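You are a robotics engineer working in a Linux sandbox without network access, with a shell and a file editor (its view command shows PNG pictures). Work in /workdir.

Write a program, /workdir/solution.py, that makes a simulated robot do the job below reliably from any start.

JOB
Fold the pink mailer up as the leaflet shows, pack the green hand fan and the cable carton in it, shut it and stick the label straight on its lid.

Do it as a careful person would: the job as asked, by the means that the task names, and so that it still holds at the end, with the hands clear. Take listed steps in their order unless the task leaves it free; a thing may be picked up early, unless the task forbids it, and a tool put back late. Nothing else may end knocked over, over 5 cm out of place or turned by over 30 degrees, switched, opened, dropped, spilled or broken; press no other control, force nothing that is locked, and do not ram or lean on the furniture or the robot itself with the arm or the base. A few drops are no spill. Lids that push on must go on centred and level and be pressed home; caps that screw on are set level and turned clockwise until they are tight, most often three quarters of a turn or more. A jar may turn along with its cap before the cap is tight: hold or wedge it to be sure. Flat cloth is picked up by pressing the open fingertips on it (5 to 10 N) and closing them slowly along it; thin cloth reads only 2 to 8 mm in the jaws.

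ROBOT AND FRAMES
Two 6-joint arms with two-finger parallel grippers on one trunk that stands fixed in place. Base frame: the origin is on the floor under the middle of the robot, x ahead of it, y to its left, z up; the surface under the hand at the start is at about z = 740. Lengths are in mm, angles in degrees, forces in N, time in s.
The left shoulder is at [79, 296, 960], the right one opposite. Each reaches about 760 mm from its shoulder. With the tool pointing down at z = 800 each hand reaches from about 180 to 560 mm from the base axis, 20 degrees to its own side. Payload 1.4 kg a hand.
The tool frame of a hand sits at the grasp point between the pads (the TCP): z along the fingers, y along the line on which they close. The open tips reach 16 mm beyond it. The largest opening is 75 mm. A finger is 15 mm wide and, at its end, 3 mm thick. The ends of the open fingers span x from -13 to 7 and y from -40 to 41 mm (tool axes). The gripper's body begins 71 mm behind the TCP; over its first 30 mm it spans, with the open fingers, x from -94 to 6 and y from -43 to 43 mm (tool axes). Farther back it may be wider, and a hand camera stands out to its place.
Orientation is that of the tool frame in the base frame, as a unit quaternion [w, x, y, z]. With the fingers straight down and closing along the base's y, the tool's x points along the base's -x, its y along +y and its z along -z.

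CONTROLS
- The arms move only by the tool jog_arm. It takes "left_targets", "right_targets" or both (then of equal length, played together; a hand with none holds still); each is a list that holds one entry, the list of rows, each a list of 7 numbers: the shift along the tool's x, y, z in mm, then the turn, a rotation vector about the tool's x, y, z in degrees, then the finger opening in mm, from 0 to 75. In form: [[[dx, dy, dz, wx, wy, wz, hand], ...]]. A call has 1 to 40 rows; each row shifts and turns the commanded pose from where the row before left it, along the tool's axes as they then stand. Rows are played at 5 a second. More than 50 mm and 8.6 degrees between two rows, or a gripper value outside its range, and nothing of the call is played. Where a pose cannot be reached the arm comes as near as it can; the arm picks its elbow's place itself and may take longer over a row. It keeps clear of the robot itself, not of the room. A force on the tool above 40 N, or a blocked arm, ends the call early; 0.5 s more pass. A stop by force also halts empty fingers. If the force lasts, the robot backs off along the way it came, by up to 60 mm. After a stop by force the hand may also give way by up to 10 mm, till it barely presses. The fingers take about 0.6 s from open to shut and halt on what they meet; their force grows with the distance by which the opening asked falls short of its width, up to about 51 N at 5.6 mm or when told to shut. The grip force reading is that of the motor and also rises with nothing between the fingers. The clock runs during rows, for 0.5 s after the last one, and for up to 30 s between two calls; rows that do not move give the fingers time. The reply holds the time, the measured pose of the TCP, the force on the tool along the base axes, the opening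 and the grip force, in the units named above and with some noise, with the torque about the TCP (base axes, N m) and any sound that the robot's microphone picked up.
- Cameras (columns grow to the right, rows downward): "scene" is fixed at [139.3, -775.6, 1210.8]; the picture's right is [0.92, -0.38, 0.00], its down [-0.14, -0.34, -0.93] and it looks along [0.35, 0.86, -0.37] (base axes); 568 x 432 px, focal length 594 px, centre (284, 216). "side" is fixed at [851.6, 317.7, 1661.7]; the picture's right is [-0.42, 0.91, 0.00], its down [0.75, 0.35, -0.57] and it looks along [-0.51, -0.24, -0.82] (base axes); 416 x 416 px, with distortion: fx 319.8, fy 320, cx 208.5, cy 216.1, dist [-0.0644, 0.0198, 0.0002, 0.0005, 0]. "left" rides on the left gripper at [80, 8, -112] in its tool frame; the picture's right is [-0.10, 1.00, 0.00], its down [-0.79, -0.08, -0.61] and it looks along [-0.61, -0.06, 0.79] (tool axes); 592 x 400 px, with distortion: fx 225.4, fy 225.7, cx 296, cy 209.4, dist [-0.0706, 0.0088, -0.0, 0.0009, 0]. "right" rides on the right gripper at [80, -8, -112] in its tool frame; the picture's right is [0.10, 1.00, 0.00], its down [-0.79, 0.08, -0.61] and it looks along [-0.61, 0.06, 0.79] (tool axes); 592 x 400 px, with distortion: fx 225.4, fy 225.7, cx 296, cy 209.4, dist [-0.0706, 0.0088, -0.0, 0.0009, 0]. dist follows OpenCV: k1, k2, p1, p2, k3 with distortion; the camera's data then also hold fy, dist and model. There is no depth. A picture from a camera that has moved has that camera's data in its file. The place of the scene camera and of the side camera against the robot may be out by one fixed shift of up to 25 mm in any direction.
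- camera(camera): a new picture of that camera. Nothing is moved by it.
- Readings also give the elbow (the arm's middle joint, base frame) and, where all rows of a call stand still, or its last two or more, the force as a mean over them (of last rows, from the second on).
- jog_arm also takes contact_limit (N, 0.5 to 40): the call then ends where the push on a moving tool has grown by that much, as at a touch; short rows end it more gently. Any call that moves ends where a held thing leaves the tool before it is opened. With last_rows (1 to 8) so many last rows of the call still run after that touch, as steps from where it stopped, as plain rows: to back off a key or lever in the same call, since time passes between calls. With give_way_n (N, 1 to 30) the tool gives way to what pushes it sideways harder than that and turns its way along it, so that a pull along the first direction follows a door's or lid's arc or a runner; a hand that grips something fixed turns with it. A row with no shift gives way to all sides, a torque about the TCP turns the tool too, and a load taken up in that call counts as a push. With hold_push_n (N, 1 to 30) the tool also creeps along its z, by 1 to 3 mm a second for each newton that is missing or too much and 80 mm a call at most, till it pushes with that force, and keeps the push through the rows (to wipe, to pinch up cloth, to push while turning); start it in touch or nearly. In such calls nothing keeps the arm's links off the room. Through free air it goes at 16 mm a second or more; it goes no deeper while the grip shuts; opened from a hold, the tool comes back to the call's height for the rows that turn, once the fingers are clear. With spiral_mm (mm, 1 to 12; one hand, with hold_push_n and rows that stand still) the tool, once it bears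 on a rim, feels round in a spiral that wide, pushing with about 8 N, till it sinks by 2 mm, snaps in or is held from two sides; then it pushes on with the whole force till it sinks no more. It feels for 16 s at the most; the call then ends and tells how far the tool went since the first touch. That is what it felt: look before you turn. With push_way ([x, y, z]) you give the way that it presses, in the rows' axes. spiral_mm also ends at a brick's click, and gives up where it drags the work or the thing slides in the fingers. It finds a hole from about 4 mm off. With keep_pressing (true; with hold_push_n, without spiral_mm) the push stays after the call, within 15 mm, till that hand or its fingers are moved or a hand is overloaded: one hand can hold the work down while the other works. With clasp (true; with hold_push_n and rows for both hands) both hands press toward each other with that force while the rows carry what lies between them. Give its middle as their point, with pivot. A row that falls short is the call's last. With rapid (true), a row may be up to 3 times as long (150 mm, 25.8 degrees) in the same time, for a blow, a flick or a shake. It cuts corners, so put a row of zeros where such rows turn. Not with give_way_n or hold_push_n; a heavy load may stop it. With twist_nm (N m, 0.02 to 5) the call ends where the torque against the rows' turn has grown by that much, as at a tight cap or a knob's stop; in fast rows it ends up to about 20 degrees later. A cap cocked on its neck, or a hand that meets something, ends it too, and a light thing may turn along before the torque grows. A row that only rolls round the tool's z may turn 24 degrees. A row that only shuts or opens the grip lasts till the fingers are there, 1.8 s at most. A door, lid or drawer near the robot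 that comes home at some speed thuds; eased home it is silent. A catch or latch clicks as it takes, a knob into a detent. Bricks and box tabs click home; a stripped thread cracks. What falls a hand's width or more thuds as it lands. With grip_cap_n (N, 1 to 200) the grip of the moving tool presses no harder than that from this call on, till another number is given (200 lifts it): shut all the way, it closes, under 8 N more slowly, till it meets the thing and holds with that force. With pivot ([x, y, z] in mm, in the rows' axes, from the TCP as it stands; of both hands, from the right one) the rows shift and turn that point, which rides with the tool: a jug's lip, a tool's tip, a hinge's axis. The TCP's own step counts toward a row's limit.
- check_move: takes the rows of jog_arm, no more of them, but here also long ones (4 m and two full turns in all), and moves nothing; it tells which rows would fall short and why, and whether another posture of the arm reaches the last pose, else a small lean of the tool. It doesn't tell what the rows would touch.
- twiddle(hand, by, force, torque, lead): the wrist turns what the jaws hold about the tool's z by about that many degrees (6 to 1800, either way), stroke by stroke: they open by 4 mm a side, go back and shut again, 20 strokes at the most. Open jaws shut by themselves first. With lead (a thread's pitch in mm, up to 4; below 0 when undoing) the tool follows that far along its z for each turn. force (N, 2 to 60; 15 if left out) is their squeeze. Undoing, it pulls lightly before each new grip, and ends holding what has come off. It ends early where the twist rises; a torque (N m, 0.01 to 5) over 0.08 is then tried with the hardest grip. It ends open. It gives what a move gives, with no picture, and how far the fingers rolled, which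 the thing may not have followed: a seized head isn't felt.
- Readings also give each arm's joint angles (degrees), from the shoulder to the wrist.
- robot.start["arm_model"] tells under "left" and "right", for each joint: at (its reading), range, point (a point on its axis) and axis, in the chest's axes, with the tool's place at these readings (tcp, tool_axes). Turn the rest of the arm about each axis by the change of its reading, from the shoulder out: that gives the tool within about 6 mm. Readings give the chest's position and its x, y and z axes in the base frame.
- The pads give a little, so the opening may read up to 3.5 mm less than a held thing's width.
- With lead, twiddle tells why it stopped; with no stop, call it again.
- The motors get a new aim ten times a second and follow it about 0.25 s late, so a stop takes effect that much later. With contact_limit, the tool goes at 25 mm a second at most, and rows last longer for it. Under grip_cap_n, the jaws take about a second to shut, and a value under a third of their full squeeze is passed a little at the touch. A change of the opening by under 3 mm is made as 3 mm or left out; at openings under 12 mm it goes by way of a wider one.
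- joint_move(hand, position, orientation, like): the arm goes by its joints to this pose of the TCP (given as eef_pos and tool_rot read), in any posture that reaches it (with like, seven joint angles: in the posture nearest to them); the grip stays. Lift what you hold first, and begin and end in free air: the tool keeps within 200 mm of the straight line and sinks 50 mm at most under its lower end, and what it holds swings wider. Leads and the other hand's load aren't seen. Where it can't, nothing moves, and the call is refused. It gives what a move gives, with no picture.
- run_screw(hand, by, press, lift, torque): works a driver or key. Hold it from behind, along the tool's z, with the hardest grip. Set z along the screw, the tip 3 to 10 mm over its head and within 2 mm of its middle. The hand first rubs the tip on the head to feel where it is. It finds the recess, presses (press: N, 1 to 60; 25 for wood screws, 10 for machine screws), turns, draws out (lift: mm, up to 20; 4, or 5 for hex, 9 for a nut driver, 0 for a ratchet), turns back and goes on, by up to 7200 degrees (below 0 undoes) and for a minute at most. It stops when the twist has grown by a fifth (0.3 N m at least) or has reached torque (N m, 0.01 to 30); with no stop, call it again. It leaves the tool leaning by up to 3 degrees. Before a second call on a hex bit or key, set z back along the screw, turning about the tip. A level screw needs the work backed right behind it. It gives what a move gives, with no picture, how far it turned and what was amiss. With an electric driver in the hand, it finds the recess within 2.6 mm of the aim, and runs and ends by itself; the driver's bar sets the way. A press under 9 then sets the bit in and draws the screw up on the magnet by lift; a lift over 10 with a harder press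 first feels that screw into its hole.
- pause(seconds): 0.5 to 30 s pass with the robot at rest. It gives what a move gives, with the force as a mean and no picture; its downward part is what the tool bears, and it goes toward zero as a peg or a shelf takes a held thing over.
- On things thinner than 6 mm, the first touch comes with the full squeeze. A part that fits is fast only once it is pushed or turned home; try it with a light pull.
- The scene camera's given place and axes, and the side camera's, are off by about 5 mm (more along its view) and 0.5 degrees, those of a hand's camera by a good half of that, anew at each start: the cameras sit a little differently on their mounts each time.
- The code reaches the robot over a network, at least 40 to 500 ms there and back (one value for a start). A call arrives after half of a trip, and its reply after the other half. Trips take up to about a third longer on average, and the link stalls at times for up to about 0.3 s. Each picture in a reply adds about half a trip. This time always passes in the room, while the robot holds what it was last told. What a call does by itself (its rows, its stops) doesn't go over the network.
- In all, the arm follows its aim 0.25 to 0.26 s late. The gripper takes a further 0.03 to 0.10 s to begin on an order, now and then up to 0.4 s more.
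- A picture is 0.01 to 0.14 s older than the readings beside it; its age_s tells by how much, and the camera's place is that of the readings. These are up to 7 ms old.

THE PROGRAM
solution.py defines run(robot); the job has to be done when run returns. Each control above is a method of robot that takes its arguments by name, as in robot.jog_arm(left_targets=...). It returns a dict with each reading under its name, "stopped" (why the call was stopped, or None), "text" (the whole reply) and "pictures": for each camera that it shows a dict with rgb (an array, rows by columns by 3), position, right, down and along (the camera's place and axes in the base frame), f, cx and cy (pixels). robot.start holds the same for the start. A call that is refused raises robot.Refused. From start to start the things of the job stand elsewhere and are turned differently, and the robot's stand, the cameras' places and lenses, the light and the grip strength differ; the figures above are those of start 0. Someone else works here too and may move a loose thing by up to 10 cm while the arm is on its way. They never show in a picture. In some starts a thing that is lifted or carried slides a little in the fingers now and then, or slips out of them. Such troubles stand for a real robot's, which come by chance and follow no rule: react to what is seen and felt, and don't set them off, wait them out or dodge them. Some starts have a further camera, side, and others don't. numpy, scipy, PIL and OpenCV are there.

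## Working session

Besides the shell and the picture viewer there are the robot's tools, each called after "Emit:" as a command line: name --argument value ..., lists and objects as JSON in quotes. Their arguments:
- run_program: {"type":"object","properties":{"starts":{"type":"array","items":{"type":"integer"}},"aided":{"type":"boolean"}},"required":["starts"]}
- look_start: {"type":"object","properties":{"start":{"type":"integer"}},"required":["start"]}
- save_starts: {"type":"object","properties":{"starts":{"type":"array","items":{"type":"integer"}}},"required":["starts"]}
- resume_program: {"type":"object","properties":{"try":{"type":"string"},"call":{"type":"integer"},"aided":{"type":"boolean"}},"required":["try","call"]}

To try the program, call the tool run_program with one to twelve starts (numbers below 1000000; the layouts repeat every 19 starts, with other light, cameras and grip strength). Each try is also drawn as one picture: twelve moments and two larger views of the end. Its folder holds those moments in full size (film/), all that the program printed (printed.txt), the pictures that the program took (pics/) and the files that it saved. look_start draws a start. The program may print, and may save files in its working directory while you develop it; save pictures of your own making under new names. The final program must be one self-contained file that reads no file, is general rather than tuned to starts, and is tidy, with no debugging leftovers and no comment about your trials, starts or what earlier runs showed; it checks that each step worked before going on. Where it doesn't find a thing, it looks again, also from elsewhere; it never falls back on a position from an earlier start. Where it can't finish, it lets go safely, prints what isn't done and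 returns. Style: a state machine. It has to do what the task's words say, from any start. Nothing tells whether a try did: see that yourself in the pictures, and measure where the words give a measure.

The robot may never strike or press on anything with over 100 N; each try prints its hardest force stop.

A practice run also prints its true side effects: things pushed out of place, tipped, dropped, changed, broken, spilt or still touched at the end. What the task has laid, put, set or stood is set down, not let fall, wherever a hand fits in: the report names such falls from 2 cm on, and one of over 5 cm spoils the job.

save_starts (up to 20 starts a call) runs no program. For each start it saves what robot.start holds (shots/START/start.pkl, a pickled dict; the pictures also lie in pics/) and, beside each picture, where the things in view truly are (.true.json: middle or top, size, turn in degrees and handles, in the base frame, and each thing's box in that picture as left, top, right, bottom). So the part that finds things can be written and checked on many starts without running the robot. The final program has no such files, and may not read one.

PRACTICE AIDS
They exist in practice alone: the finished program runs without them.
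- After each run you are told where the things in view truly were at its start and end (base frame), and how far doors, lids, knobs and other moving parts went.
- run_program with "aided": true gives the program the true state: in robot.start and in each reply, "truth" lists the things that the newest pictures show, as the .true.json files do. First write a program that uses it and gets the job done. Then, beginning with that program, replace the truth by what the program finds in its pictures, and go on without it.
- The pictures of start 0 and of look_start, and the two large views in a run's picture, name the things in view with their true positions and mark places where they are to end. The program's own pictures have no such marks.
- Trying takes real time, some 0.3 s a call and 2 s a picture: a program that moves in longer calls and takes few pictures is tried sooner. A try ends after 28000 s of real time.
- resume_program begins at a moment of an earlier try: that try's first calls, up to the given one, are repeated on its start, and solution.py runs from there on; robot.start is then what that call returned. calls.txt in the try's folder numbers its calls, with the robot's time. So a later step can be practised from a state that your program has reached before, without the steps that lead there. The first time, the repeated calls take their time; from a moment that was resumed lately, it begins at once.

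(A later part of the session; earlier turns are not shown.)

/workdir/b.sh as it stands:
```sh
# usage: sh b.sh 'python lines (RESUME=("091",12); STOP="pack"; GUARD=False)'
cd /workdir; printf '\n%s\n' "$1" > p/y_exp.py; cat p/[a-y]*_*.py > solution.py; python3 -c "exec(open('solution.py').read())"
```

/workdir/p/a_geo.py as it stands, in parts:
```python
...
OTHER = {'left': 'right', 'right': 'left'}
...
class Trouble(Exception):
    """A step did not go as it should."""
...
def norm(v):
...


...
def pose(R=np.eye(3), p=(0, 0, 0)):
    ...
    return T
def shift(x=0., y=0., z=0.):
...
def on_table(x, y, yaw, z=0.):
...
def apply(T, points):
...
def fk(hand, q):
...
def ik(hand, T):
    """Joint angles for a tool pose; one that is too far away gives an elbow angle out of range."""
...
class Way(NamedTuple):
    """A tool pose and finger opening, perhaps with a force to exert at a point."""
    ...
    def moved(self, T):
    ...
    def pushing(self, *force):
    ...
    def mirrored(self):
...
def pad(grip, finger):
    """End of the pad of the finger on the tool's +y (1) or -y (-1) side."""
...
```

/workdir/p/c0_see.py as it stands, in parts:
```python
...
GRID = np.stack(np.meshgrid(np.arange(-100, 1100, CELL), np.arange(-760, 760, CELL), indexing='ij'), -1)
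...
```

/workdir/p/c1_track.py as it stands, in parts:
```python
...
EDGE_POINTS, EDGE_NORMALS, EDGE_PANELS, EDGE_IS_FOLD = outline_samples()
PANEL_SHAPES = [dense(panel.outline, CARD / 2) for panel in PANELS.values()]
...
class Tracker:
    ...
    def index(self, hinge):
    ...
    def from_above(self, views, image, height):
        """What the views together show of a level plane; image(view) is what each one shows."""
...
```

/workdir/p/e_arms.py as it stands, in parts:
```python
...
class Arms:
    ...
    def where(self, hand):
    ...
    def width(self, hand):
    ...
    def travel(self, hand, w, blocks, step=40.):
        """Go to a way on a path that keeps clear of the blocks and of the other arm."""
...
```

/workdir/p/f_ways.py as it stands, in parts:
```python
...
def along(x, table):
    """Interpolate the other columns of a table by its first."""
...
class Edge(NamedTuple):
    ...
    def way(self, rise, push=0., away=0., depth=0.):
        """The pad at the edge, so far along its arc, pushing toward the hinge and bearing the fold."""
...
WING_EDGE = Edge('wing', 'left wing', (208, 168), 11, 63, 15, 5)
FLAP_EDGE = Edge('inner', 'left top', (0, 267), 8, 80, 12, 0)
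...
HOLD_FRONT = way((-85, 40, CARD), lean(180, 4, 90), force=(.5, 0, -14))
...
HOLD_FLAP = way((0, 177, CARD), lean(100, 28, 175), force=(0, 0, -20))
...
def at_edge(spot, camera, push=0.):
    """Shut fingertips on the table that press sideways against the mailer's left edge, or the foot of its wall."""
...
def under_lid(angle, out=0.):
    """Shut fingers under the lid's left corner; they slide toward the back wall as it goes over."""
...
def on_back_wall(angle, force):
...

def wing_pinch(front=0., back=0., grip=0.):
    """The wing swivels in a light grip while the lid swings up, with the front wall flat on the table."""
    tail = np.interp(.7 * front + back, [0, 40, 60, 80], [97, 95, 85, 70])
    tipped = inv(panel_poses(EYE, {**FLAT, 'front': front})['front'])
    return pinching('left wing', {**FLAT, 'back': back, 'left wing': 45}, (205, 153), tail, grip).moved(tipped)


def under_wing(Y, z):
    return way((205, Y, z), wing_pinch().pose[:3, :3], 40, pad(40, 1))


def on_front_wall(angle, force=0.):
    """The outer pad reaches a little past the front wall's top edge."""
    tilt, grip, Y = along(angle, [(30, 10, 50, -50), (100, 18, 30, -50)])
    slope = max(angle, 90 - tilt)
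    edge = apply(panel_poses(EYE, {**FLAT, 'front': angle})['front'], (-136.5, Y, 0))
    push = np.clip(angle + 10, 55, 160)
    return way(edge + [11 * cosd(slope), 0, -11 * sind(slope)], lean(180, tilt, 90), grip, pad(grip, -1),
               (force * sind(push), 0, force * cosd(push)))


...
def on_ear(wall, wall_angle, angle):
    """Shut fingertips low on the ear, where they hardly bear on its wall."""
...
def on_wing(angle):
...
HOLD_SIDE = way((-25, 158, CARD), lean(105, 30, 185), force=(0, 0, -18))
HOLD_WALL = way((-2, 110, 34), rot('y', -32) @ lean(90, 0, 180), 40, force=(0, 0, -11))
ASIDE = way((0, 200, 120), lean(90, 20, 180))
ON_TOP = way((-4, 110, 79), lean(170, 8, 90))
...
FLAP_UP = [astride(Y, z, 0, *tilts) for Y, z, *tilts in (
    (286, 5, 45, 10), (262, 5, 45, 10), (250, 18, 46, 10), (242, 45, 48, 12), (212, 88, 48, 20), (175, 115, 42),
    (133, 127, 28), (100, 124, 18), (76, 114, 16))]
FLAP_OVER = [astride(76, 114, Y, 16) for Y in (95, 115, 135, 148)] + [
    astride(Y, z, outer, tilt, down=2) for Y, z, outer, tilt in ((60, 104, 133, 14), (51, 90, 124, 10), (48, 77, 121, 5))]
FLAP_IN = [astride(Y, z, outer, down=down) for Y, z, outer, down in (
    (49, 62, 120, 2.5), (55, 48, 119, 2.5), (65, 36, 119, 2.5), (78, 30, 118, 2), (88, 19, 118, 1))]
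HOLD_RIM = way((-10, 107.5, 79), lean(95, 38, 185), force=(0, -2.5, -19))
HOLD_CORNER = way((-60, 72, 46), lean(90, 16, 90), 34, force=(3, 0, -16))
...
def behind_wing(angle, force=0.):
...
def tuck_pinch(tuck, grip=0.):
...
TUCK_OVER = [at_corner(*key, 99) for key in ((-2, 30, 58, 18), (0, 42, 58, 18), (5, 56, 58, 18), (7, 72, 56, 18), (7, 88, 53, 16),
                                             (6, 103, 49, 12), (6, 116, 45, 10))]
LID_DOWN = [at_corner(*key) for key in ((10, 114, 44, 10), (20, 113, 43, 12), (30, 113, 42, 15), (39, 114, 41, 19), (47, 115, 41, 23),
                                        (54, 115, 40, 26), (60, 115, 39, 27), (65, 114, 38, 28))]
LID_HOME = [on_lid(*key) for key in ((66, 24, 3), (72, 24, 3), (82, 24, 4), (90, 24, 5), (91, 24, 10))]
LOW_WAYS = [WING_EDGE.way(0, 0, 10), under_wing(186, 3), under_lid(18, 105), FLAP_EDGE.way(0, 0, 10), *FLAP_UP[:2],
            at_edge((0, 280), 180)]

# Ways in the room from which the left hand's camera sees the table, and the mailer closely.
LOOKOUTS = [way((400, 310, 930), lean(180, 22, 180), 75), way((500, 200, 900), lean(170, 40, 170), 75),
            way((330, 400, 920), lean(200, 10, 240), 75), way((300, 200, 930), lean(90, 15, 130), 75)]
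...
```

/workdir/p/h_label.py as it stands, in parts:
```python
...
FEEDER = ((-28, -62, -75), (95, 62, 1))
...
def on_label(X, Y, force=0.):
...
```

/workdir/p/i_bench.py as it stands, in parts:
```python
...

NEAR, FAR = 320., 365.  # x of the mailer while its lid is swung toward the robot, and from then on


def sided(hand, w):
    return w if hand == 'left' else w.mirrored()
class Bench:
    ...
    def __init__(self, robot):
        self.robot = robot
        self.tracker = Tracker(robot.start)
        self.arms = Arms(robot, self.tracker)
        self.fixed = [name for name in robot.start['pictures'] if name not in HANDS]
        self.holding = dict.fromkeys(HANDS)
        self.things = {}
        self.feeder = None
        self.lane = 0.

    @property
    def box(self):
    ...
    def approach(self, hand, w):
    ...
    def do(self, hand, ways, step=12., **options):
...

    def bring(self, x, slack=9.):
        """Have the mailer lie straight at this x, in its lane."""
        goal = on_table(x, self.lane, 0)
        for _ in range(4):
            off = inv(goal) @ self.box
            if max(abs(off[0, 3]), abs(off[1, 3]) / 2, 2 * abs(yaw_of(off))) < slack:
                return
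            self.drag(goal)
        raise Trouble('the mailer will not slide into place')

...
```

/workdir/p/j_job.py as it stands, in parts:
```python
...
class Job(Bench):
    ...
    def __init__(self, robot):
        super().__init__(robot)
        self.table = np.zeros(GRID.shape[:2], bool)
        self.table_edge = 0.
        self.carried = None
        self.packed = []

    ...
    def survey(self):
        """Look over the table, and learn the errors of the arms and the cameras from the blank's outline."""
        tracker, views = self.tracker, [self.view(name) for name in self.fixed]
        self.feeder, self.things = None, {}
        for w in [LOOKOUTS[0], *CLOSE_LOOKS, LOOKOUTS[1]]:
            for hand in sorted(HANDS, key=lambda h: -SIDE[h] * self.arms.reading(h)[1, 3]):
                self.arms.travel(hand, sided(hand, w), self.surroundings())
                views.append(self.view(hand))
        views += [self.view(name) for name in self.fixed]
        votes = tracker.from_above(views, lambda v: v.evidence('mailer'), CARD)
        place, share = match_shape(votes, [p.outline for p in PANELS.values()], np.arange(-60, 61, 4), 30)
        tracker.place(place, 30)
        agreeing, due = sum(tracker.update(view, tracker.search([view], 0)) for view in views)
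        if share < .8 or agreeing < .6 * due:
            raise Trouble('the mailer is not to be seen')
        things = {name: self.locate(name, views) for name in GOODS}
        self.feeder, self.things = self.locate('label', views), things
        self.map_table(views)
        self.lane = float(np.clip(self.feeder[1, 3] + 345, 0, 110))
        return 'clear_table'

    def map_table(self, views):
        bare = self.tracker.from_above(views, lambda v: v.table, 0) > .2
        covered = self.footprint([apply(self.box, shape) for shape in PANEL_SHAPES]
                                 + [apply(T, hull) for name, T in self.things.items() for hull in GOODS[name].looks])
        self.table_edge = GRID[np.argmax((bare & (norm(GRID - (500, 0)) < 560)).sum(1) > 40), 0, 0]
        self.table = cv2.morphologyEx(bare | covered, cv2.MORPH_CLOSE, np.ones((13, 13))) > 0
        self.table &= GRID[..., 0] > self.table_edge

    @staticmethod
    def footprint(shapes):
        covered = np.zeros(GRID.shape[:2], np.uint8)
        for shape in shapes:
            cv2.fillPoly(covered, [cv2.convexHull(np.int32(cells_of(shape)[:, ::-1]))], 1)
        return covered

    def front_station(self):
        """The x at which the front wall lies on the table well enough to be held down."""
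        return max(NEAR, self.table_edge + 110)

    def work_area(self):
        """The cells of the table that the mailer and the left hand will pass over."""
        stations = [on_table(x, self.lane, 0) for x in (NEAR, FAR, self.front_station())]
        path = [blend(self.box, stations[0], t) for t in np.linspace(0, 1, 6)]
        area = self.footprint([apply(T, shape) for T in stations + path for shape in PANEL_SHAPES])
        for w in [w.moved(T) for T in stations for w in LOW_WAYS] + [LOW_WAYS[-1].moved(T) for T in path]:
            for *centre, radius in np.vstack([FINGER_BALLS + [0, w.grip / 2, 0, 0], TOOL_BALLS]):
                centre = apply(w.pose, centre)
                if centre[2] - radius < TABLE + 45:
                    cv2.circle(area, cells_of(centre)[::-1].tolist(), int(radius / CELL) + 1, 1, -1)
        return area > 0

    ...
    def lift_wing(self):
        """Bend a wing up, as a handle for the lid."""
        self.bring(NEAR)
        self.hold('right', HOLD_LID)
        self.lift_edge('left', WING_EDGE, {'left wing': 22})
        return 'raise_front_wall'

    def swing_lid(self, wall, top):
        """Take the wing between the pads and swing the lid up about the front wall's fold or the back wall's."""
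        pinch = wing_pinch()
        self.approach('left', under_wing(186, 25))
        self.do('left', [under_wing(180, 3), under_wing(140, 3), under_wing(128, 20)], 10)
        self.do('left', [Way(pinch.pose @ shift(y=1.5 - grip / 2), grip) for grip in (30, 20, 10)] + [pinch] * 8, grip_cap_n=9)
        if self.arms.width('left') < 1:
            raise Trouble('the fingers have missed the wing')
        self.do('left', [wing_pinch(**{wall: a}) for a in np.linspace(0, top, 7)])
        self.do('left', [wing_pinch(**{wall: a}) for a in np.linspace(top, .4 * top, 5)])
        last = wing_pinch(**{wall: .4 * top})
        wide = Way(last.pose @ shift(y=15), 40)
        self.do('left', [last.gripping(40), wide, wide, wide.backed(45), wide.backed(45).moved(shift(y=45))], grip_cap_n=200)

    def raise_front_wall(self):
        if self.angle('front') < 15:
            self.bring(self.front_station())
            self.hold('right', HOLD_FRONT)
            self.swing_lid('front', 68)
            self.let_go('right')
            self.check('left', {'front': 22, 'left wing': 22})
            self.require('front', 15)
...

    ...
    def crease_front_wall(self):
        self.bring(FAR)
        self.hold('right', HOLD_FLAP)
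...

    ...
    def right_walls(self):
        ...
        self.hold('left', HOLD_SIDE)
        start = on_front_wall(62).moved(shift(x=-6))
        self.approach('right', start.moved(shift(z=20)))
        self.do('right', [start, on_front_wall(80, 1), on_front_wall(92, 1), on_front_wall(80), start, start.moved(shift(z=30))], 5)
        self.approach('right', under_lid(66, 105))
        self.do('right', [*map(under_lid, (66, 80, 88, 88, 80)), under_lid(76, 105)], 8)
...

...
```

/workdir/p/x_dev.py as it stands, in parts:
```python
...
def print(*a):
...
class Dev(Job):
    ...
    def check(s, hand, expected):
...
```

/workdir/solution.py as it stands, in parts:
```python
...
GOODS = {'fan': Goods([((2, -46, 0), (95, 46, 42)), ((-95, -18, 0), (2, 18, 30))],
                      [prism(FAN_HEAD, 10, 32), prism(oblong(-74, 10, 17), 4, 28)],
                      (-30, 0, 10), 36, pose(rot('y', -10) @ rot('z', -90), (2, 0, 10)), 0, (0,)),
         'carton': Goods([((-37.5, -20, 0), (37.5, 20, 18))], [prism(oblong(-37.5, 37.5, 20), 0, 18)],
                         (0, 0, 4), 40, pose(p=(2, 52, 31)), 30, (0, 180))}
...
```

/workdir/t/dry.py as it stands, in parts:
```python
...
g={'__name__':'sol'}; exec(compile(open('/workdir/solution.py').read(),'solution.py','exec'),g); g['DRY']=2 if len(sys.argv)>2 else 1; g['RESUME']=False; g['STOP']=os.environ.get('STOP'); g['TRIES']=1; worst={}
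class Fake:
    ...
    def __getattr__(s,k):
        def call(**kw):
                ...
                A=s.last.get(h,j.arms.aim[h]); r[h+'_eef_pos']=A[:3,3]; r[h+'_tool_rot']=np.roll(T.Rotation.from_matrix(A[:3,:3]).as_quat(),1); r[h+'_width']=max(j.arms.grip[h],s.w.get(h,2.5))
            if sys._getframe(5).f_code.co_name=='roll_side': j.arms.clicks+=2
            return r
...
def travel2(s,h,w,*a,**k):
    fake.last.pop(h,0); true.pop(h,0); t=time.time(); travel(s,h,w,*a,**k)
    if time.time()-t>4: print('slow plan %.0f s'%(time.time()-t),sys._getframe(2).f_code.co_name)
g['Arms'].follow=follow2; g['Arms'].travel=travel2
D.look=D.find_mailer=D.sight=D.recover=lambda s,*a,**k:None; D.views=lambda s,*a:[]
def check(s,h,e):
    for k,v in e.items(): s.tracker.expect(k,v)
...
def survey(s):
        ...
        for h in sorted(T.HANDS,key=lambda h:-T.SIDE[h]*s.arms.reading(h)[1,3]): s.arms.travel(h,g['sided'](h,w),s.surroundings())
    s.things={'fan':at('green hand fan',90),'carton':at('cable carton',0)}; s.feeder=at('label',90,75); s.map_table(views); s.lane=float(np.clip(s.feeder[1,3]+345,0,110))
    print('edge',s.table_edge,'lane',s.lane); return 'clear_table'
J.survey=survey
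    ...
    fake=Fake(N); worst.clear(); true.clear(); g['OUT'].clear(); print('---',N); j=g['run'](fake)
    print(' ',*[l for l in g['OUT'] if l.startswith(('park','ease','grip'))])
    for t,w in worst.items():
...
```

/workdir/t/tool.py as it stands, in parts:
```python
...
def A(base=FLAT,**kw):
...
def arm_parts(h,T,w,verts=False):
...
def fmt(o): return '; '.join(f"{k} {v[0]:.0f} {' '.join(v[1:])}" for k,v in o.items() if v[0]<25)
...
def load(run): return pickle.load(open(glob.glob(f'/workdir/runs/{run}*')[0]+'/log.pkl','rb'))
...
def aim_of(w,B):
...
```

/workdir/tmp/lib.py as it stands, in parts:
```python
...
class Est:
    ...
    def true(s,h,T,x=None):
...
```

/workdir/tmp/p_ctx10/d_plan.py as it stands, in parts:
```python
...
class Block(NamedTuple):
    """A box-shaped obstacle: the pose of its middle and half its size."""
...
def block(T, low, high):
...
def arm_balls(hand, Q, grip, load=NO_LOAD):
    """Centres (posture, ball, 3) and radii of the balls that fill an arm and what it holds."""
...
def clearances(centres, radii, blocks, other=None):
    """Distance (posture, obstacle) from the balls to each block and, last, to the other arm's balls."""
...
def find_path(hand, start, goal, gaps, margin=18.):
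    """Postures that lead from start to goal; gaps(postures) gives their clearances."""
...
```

```bash
cd /workdir/t && cat > o20.py <<'E'
from data import *
G={'wingedge':[WING_EDGE.way(0,11),WING_EDGE.way(63,7)],'underwing':[under_wing(186,25),under_wing(180,3),under_wing(140,3)],'pinch0':[wing_pinch()],'pinchF':[wing_pinch(front=a) for a in (20,40,68)],'pinchB':[wing_pinch(back=a) for a in (20,40,60,80)],
'ul_in':[under_lid(18,105),under_lid(10,105)],'ul':[under_lid(a) for a in range(18,136,10)]+[on_back_wall(148,16)],'ul_out':[under_lid(68,105)]}
for k,W in G.items():
    print(k.ljust(10),' | '.join(f'x{x}: '+' '.join('%4.0f'%min(aim_of(w,on_table(x,y,0))[1] for w in W) for y in (-20,20,60,100,130)) for x in ((310,330,360,385))))
G={'front':[on_front_wall(a,3) for a in range(22,136,10)]+[on_front_wall(150,15)],'fear':[on_ear('front',86,a) for a in range(-19,166,15)]+[on_ear('front',86,-19).moved(shift(0,25,15))],'bear':[on_ear('back',86,a) for a in range(-27,166,15)]+[on_ear('back',86,-27).moved(shift(0,25,15))],
'ul66':[under_lid(66,105),under_lid(88)],'flape':[FLAP_EDGE.way(0,8),FLAP_EDGE.way(80,4)],'flapup':FLAP_UP+FLAP_OVER+FLAP_IN,'wing':[on_wing(a) for a in (36,-35)],'holds':[HOLD_SIDE,HOLD_WALL,HOLD_RIM,HOLD_CORNER,HOLD_FLAP,ASIDE,ON_TOP.pushing(0,0,-26)],'bwing':[behind_wing(a,1.5) for a in range(-14,177,10)]+[behind_wing(-14).moved(shift(3,28,5))],
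'tuck':[tuck_pinch(a) for a in (0,40,80)]+[tuck_pinch(0).moved(shift(y=100))],'lid':TUCK_OVER+LID_DOWN+LID_HOME,'lab':[on_label(X,Y,7) for X in (-33,35) for Y in (-33,33)]}
for k,W in G.items():
    print(k.ljust(10),' | '.join(f'x{x}: '+' '.join('%4.0f'%min(aim_of(w,on_table(x,y,0))[1] for w in W) for y in (-130,-100,-50,0,50,100,130)) for x in ((350,365,380))))
print(ik('left',on_table(320,100,0)@under_lid(18,105).pose),ik('left',on_table(382,0,0)@under_wing(186,25).pose))
E
python3 o20.py
```

```text
wingedge   x310:   28   33   33   33   32 | x330:   10   21   27   27   26 | x360:  -94  -57  -31  -17  -14 | x385: -192 -155 -129 -115 -112
underwing  x310:   44   43   39   31   24 | x330:   44   41   34   26   18 | x360:   27   22   13  -18  -60 | x385:  -13  -35  -68 -114 -156
pinch0     x310:   45   44   43   41   35 | x330:   45   44   41   36   30 | x360:   27   26   22   13   -2 | x385:  -10  -17  -37  -69 -101
pinchF     x310:   19   18   19   23   19 | x330:   21   20   22   25   21 | x360:   25   25   26   28   23 | x385:   29   29   29   31   25
pinchB     x310:   20   18   19   21   25 | x330:   24   22   23   25   28 | x360:   30   29   29   31   33 | x385:   36   35   35   37   34
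ul_in      x310:   27   26   19  -31  -96 | x330:   27   18  -23 -101 -167 | x360:  -19  -69 -135 -213 -279 | x385: -117 -167 -232 -311 -377
ul         x310:   32   30   28   27   21 | x330:   32   30   28   26   18 | x360:   23   21   14  -12  -53 | x385:  -34  -44  -69 -109 -150
ul_out     x310:   30   23   12    1   -7 | x330:   30   20    9   -3  -12 | x360:   25   14    1  -14  -67 | x385:   18    5  -25  -96 -154
front      x350: -161  -35   34   44   51   56   49 | x365: -190  -59   33   43   51   57   51 | x380: -217  -85   29   43   50   57   53
fear       x350:   22   19   17   16   19   25   29 | x365:   25   23   20   20   22   28   32 | x380:   28   26   24   24   26   31   35
bear       x350:   22   23   23   19   16   13   12 | x365:    8   17   18   17   14   10    7 | x380:  -44   -9   12   11    9    4   -0
ul66       x350:   32   31   30   22    8   -9  -45 | x365:   32   31   30   19    3  -37  -96 | x380:   32   31   28   14   -5  -89 -148
flape      x350:   50   50   50   48   46   43   41 | x365:   48   48   48   47   45   42   40 | x380:   46   46   46   45   43   40   38
flapup     x350:   33   31   29   30   31   25   23 | x365:   37   34   33   34   35   29   26 | x380:   40   38   36   37   37   31   25
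wing       x350:   49   44   38   34   33   33   35 | x365:   51   47   41   37   36   36   38 | x380:   52   50   44   40   39   39   41
holds      x350:   38   41   39   38   30   24   22 | x365:   36   40   40   37   33   27   25 | x380:   34   38   38   36   33   29   27
bwing      x350:   14   17   22   25   19   12    8 | x365:   16   18   23   23   17   10    5 | x380:   17   19   24   20   14    7    2
tuck       x350: -161  -90    4   11   11    8    3 | x365: -202 -130  -26    7    9    6    4 | x380: -244 -173  -68    2    6    4    2
lid        x350: -210 -123    5   16   22   25   24 | x365: -242 -154  -23   14   20   24   25 | x380: -275 -188  -57   12   19   22   24
lab        x350:  -96  -18   29   34   37   38   37 | x365: -140  -62   21   31   34   35   34 | x380: -189 -109    6   27   31   32   32
[-16.6  91.2 -21.7 118.6  28.3 -21.5] [-0.3 87.3 11.3 71.8 45.4  6.5]
```

```bash
cd /workdir && python3 - <<'E'
f='p/f_ways.py'; s=open(f).read()
s=s.replace('''def wing_pinch(front=0., back=0., grip=0.):''','''def wing_pinch(front=0., back=0., grip=0., swivel=0.):''')
s=s.replace("[97, 95, 85, 70])\n","[97 + swivel, 95 + swivel / 3, 85, 70])\n")
s=s.replace('''def under_wing(Y, z):
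    return way((205, Y, z), wing_pinch().pose[:3, :3], 40, pad(40, 1))''','''def under_wing(Y, z, swivel=0.):
    return way((205, Y, z), wing_pinch(swivel=swivel).pose[:3, :3], 40, pad(40, 1))''')
s=s.replace("def on_front_wall(angle, force=0.):","def on_front_wall(angle, force=0., Y=-50.):").replace("tilt, grip, Y = along(angle, [(30, 10, 50, -50), (100, 18, 30, -50)])","tilt, grip = along(angle, [(30, 10, 50), (100, 18, 30)])")
open(f,'w').write(s)
E
cd t; cat > o21.py <<'E'
from data import *
ang=A(Lwin=22)
for sw in (0,8,15,22):
    W=[under_wing(186,25,sw),under_wing(180,3,sw),under_wing(140,3,sw),wing_pinch(swivel=sw)]
    print(sw,[[round(min(aim_of(w,on_table(x,y,0))[1] for w in W)) for y in (0,20,40)] for x in (345,370,385,400)],fmt(check(W[2],ang,('Lwin',),xs=(385,),ys=(0,20,40),other=HOLD_FRONT)))
    P=arm_parts('left',on_table(385,0,0)@W[2].pose,40); print('   low',{k:round(v[:,2].min()-740,1) for k,v in P.items() if v[:,2].min()<760})
ang=A(front=80,back=84,Lfe=80,Lbe=80)
for Y in (-50,-25,25,40):
    W=[on_front_wall(62,0,Y).moved(shift(x=-6)),on_front_wall(92,1,Y)]
    print(Y,[[(round(min(aim_of(w,on_table(365,y,0))[1] for w in W)),round(min(aim_of(w,on_table(365,y,0))[2] for w in W))) for y in (-130,-100,-60,-30,0)]],fmt(check(W[1],ang,('front',),xs=(365,),ys=(-100,-50,0),other=HOLD_SIDE)))
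print(ik('left',on_table(365,20,0)@tuck_pinch(0).pose),ik('left',on_table(365,20,0)@tuck_pinch(80).pose),ik('left',on_table(365,20,0)@tuck_pinch(0).moved(shift(y=100)).pose))
E
python3 o21.py
```

```text
0 [[35, 33, 30], [16, 12, 6], [-22, -35, -50], [-82, -94, -109]] lim -17 q2 y40; table 19 f+1
   low {'f+0': np.float64(0.3), 'f+1': np.float64(18.8)}
8 [[45, 44, 43], [43, 42, 39], [35, 33, 31], [24, 22, 19]] table 18 f+1
   low {'f+0': np.float64(-0.4), 'f+1': np.float64(17.5)}
15 [[47, 46, 45], [47, 46, 45], [47, 46, 45], [43, 43, 42]] table 16 f+1
   low {'f+0': np.float64(-1.0), 'f+1': np.float64(16.1)}
22 [[50, 48, 47], [50, 48, 47], [50, 48, 47], [50, 48, 47]] table 14 f+1
   low {'f+0': np.float64(-1.5), 'f+1': np.float64(14.5)}
-50 [[(-118, 44), (-5, 72), (30, 72), (37, 72), (42, 72)]] lim -5 q2 y-100
-25 [[(-25, 72), (26, 72), (36, 72), (41, 72), (46, 72)]] lim 25 q3 y-100
25 [[(31, 72), (38, 72), (44, 72), (49, 72), (52, 72)]] 
40 [[(35, 72), (40, 72), (46, 72), (50, 72), (54, 72)]] 
[ 31.1  38.8  50.3  79.   67.8 -56.1] [ 55.5  13.3 150.7 -61.4 119.5 -78.6] [ 18.8  28.1  67.   78.1  65.8 -69.3]
```

```bash
cd /workdir && python3 - <<'E'
f='p/i_bench.py'; s=open(f).read()
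s=s.replace("NEAR, FAR = 320., 365.  # x of the mailer while its lid is swung toward the robot, and from then on\n\n\n","")
s=s.replace("        self.lane = 0.\n","")
s=s.replace('''    def bring(self, x, slack=9.):
        """Have the mailer lie straight at this x, in its lane."""
        goal = on_table(x, self.lane, 0)
''','''    def bring(self, goal, slack=9.):
        """Have the mailer lie at this pose."""
''')
open(f,'w').write(s)
f='p/j_job.py'; s=open(f).read()
s=s.replace("        self.table_edge = 0.\n","        self.stations = {}\n")
s=s.replace('''        self.map_table(views)
        self.lane = float(np.clip(self.feeder[1, 3] + 345, 0, 110))
''','''        self.plan_work(views)
''')
a=s.index("    def map_table"); b=s.index("    @staticmethod\n    def footprint")
s=s[:a]+'''    def plan_work(self, views):
        """Map the table and choose where the mailer is to lie: near the robot while the back wall is folded, so that
        the lid is in reach; far enough on the table for the front wall to be held down; farther out for the rest."""
        bare = self.tracker.from_above(views, lambda v: v.table, 0) > .2
        covered = self.footprint([apply(self.box, shape) for shape in PANEL_SHAPES]
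                                 + [apply(T, hull) for name, T in self.things.items() for hull in GOODS[name].looks])
        edge = GRID[np.argmax((bare & (norm(GRID - (500, 0)) < 560)).sum(1) > 40), 0, 0]
        self.table = (cv2.morphologyEx(bare | covered, cv2.MORPH_CLOSE, np.ones((13, 13))) > 0) & (GRID[..., 0] > edge)
        early = [at_edge((-30, 280), 180), at_edge((208, 176), 180), HOLD_FLAP]
        self.stations = {'near': self.station(320, early), 'front': self.station(np.clip(edge + 110, 320, 395), early),
                         'far': self.station(365, RIGHT_SIDE_WAYS)}
        print('edge', edge, [T[:2, 3] for T in self.stations.values()])  # dev

    def station(self, x, ways):
        """A pose of the mailer at x, so far to the left that the label's feeder leaves the right hand room for these ways."""
        for y in range(10, 131, 10):
            T = on_table(x, y, 0)
            balls = [arm_balls('right', ik('right', T @ w.mirrored().pose), w.grip) for w in ways]
            if min(clearances(*b, [block(self.feeder, *FEEDER)]).min() for b in balls) > 14:
                break
        return T

'''+s[b:]
a=s.index("    def front_station"); b=s.index("    def work_area")
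s=s[:a]+s[b:]
s=s.replace("stations = [on_table(x, self.lane, 0) for x in (NEAR, FAR, self.front_station())]","stations = list(self.stations.values())")
s=s.replace("self.bring(NEAR","self.bring(self.stations['near']").replace("self.bring(FAR","self.bring(self.stations['far']").replace("self.bring(self.front_station())","self.bring(self.stations['front'])")
a=s.index("        pinch = wing_pinch()\n"); b=s.index("        wide = Way(last.pose")
s=s[:a]+'''        swivel = np.clip((self.box[0, 3] - 330) / 5, 0, 14)

        def swung(angle):
            return wing_pinch(**{wall: angle}, swivel=swivel)

        pinch, last = swung(0), swung(.4 * top)
        self.approach('left', under_wing(186, 25, swivel))
        self.do('left', [under_wing(Y, z, swivel) for Y, z in ((180, 3), (140, 3), (128, 20))], 10)
        self.do('left', [Way(pinch.pose @ shift(y=1.5 - grip / 2), grip) for grip in (30, 20, 10)] + [pinch] * 8, grip_cap_n=9)
        if self.arms.width('left') < 1:
            raise Trouble('the fingers have missed the wing')
        self.do('left', map(swung, np.linspace(0, top, 7)))
        self.do('left', map(swung, np.linspace(top, .4 * top, 5)))
'''+s[b:]
s=s.replace('''        start = on_front_wall(62).moved(shift(x=-6))
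        self.approach('right', start.moved(shift(z=20)))
        self.do('right', [start, on_front_wall(80, 1), on_front_wall(92, 1), on_front_wall(80), start, start.moved(shift(z=30))], 5)
''','''        Y = -50 if self.box[1, 3] < 45 else 25
        start = on_front_wall(62, 0, Y).moved(shift(x=-6))
        self.approach('right', start.moved(shift(z=20)))
        self.do('right', [start, *(on_front_wall(*key, Y) for key in ((80, 1), (92, 1), (80, 0))), start, start.moved(shift(z=30))], 5)
''')
open(f,'w').write(s)
f='p/f_ways.py'; s=open(f).read()
s=s.replace('''            at_edge((0, 280), 180)]
''','''            at_edge((0, 280), 180)]
RIGHT_SIDE_WAYS = [FLAP_EDGE.way(0, 0, 10), *FLAP_UP[:4], under_lid(66, 105), on_ear('back', 86, -27).moved(shift(0, 25, 15)),
                   *(on_ear('back', 86, angle) for angle in (-27, 0, 30))]
''')
open(f,'w').write(s)
f='t/dry.py'; s=open(f).read()
s=s.replace("s.map_table(views); s.lane=float(np.clip(s.feeder[1,3]+345,0,110))\n    print('edge',s.table_edge,'lane',s.lane); return","s.plan_work(views); return")
s=s.replace("if sys._getframe(5).f_code.co_name=='roll_side': j.arms.clicks+=2","j.arms.clicks+=2").replace("('park','ease','grip')","('park','edge','grip')").replace("time.time()-t>4","time.time()-t>8")
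open(f,'w').write(s)
E
sh b.sh '' && (timeout 570 python3 t/dry.py 2,0,1,3,5,6,8,9 > tmp/d1.txt 2>&1 & timeout 570 python3 t/dry.py 10,12,14,15,16,17,18 > tmp/d2.txt 2>&1; wait; cat tmp/d1.txt tmp/d2.txt | cut -c1-330)
```

```text
--- 2
done press_label t=625 0 troubles
  edge 116.0 [array([320.,  10.]), array([320.,  10.]), array([365.,  10.])] park fan [230. 400.] 90 43.6772 park carton [530. 360.] -150 36.6832 grip (32, 0)
--- 0
done press_label t=612 0 troubles
  edge 128.0 [array([320.,  10.]), array([320.,  10.]), array([365.,  60.])] park fan [230. 420.] 90 43.6772 grip (32, 0)
--- 1
pack: no free way for the left arm
pack pack t=410 1 troubles
  edge 168.0 [array([320.,  10.]), array([320.,  10.]), array([365., 110.])] park carton [230. 360.] -90 38.2 park fan [510. 440.] 60 39.8572
   fold_ears goods 1 l
--- 3
slow plan 10 s put
peel_label: the right arm cannot reach that far
peel_label peel_label t=555 1 troubles
  edge 168.0 [array([320.,  10.]), array([320.,  10.]), array([365.,  80.])] park fan [510. 520.] 0 36.0372 park carton [490. 380.] 60 33.3688 grip (26, -12)
--- 5
pack: no free way for the left arm
pack pack t=438 1 troubles
  edge 264.0 [array([320.,  10.]), array([374.,  10.]), array([365.,  10.])] park fan [510. 420.] 90 37.6944 park carton [370. 460.] 180 42.02
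--- 6
done press_label t=657 0 troubles
  edge 272.0 [array([320.,  10.]), array([382.,  10.]), array([365.,  10.])] park carton [590. 380.] 0 45.84 park fan [430. 460.] 0 26.2344 grip (32, -6)
--- 8
done press_label t=618 0 troubles
  edge 168.0 [array([320.,  40.]), array([320.,  40.]), array([365.,  10.])] park fan [390. 500.] 0 42.1604 park carton [570. 400.] 180 39.8572 grip (32, 0)
--- 9
slow plan 10 s pick2
stick_label: the right arm cannot reach that far
stick_label stick_label t=569 1 troubles
  edge 136.0 [array([320.,  10.]), array([320.,  10.]), array([365.,  70.])] park fan [310. 500.] 60 38.2 park carton [510. 380.] -120 38.3404 grip (32, -18)
--- 10
slow plan 9 s put
done press_label t=662 0 troubles
  edge 272.0 [array([320.,  10.]), array([382.,  10.]), array([365.,  10.])] park fan [530. 420.] -30 41.5144 park carton [370. 460.] 0 26.74 grip (32, -18)
--- 12
pack: no free way for the left arm
pack pack t=422 1 troubles
  edge 148.0 [array([320.,  10.]), array([320.,  10.]), array([365.,  60.])] park fan [230. 400.] 90 34.38 park carton [510. 360.] 60 35.5316
--- 14
done press_label t=629 0 troubles
  edge 116.0 [array([320.,  20.]), array([320.,  20.]), array([365.,  20.])] park fan [250. 440.] 60 38.3404 park carton [510. 400.] 120 36.6832 grip (32, 0)
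--- 15
done press_label t=651 0 troubles
  edge 220.0 [array([320.,  10.]), array([330.,  10.]), array([365.,  10.])] park carton [510. 380.] 90 38.2 park fan [370. 440.] 0 3.82 grip (32, 0)
   roll_side goods -0 l
--- 16
pack: no free way for the left arm
pack pack t=403 1 troubles
  edge 132.0 [array([320.,  10.]), array([320.,  10.]), array([365.,  40.])] park carton [230. 380.] -90 39.8572 park fan [510. 380.] 60 36.6832
   fold_ears goods 1 l
--- 17
slow plan 15 s put
done press_label t=653 0 troubles
  edge 232.0 [array([320.,  70.]), array([342.,  20.]), array([365., 100.])] park fan [510. 480.] 90 36.6832 park carton [390. 560.] -90 36.0372 grip (32, 0)
--- 18
done press_label t=628 0 troubles
  edge 180.0 [array([320.,  30.]), array([320.,  30.]), array([365.,  70.])] park fan [270. 480.] 60 38.2 park carton [570. 420.] -150 38.3404 grip (32, 0)
```

```bash
cd /workdir && python3 - <<'E'
f='p/j_job.py'; s=open(f).read()
s=s.replace("early = [at_edge((-30, 280), 180), at_edge((208, 176), 180), HOLD_FLAP]","early = [at_edge((-30, 280), 180), HOLD_FLAP]")
s=s.replace('''            if min(clearances(''','''            balls.append((apply(T, EDGE_POINTS)[None], np.zeros(len(EDGE_POINTS))))
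            if min(clearances(''')
open(f,'w').write(s)
f='p/f_ways.py'; s=open(f).read()
s=s.replace('''            at_edge((0, 280), 180)]
''','''            on_ear('front', 86, -19).moved(shift(0, 25, 10)), on_ear('front', 86, 30), at_edge((0, 280), 180)]
''')
open(f,'w').write(s)
f='t/dry.py'; s=open(f).read()
s=s.replace("    fake.last.pop(h,0); true.pop(h,0); t=time.time(); travel(s,h,w,*a,**k)\n","""    fake.last.pop(h,0); true.pop(h,0); t=time.time()
    try: travel(s,h,w,*a,**k)
    except g['Trouble']:
        pickle.dump((h,T.ik(h,s.where(h)),T.ik(h,w.pose),max(w.grip,s.grip[h]),s.load[h],[tuple(b) for b in a[0]],s.balls(T.OTHER[h])),open(f'/workdir/tmp/fail{N}.pkl','wb')); raise
""")
open(f,'w').write(s)
E
sh b.sh '' && (STOP=fold_wings timeout 570 python3 t/dry.py 1,5 > tmp/d1.txt 2>&1 & STOP=fold_wings timeout 570 python3 t/dry.py 12,16 > tmp/d2.txt 2>&1; wait; cat tmp/d1.txt tmp/d2.txt | cut -c1-330); cd t; cat > o22.py <<'E'
from data import *
import time
for f in sorted(glob.glob('/workdir/tmp/fail*.pkl')):
    h,a,b,grip,load_,bl,other=pickle.load(open(f,'rb')); bl=[Block(*x) for x in bl]
    gaps=lambda Q:clearances(*arm_balls(h,Q,grip,load_),bl,other)
    print(f,a,b,fk(h,a)[:3,3],fk(h,b)[:3,3],len(load_)); G=gaps(np.array([a,b]))
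    print([[(i,round(v)) for i,v in enumerate(g) if v<18] for g in G])
    t=time.time()
    try: print(len(find_path(h,a,b,gaps)),time.time()-t)
    except Trouble as e: print(e,time.time()-t)
E
python3 o22.py
```

```text
--- 1
pack: no free way for the left arm
pack pack t=413 1 troubles
  edge 168.0 [array([320.,  10.]), array([320.,  10.]), array([365., 110.])] park carton [230. 420.] 90 38.2 park fan [510. 440.] 60 39.8572
   fold_ears goods 1 l
--- 5
pack: no free way for the left arm
pack pack t=438 1 troubles
  edge 264.0 [array([320.,  10.]), array([374.,  10.]), array([365.,  10.])] park fan [510. 420.] 90 37.6944 park carton [370. 460.] 180 42.02
--- 12
pack: no free way for the left arm
pack pack t=422 1 troubles
  edge 148.0 [array([320.,  10.]), array([320.,  10.]), array([365.,  60.])] park fan [230. 400.] 90 34.38 park carton [510. 360.] 60 35.5316
--- 16
pack: no free way for the left arm
pack pack t=409 1 troubles
  edge 132.0 [array([320.,  10.]), array([320.,  10.]), array([365.,  40.])] park carton [230. 380.] 90 39.8572 park fan [510. 380.] 60 36.6832
   fold_ears goods 1 l
/workdir/tmp/fail1.pkl [-18.4  55.1  62.3  62.5  90.   41.6] [ 36.7  17.9 110.2  43.9  96.  -53.7] [495. 414. 811.] [362.5 140.  870.6] 19
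[[], [(10, 16)]]
no free way for the left arm 14.810757875442505
/workdir/tmp/fail12.pkl [ 42.9  23.3  98.9  50.4  96.8 -47.6] [ -1.9  36.9  94.4  31.7 115.1  54.3] [362.5  90.  885.6] [506.  353.1 817.9] 0
[[], [(15, -7)]]
no free way for the left arm 11.465120792388916
/workdir/tmp/fail16.pkl [-11.4  51.1  69.9  59.   90.   48.6] [ 45.   27.4  96.5  49.   97.1 -45.4] [495. 354. 811.] [362.5  70.  870.6] 19
[[], [(10, 16)]]
no free way for the left arm 15.761946678161621
/workdir/tmp/fail5.pkl [-16.6  51.9  68.4  59.7  90.   73.4] [ 48.   32.   89.3  51.9  97.4 -42.4] [510. 390. 811.] [362.5  40.  870.6] 19
[[], [(10, 16)]]
no free way for the left arm 15.233039379119873
```

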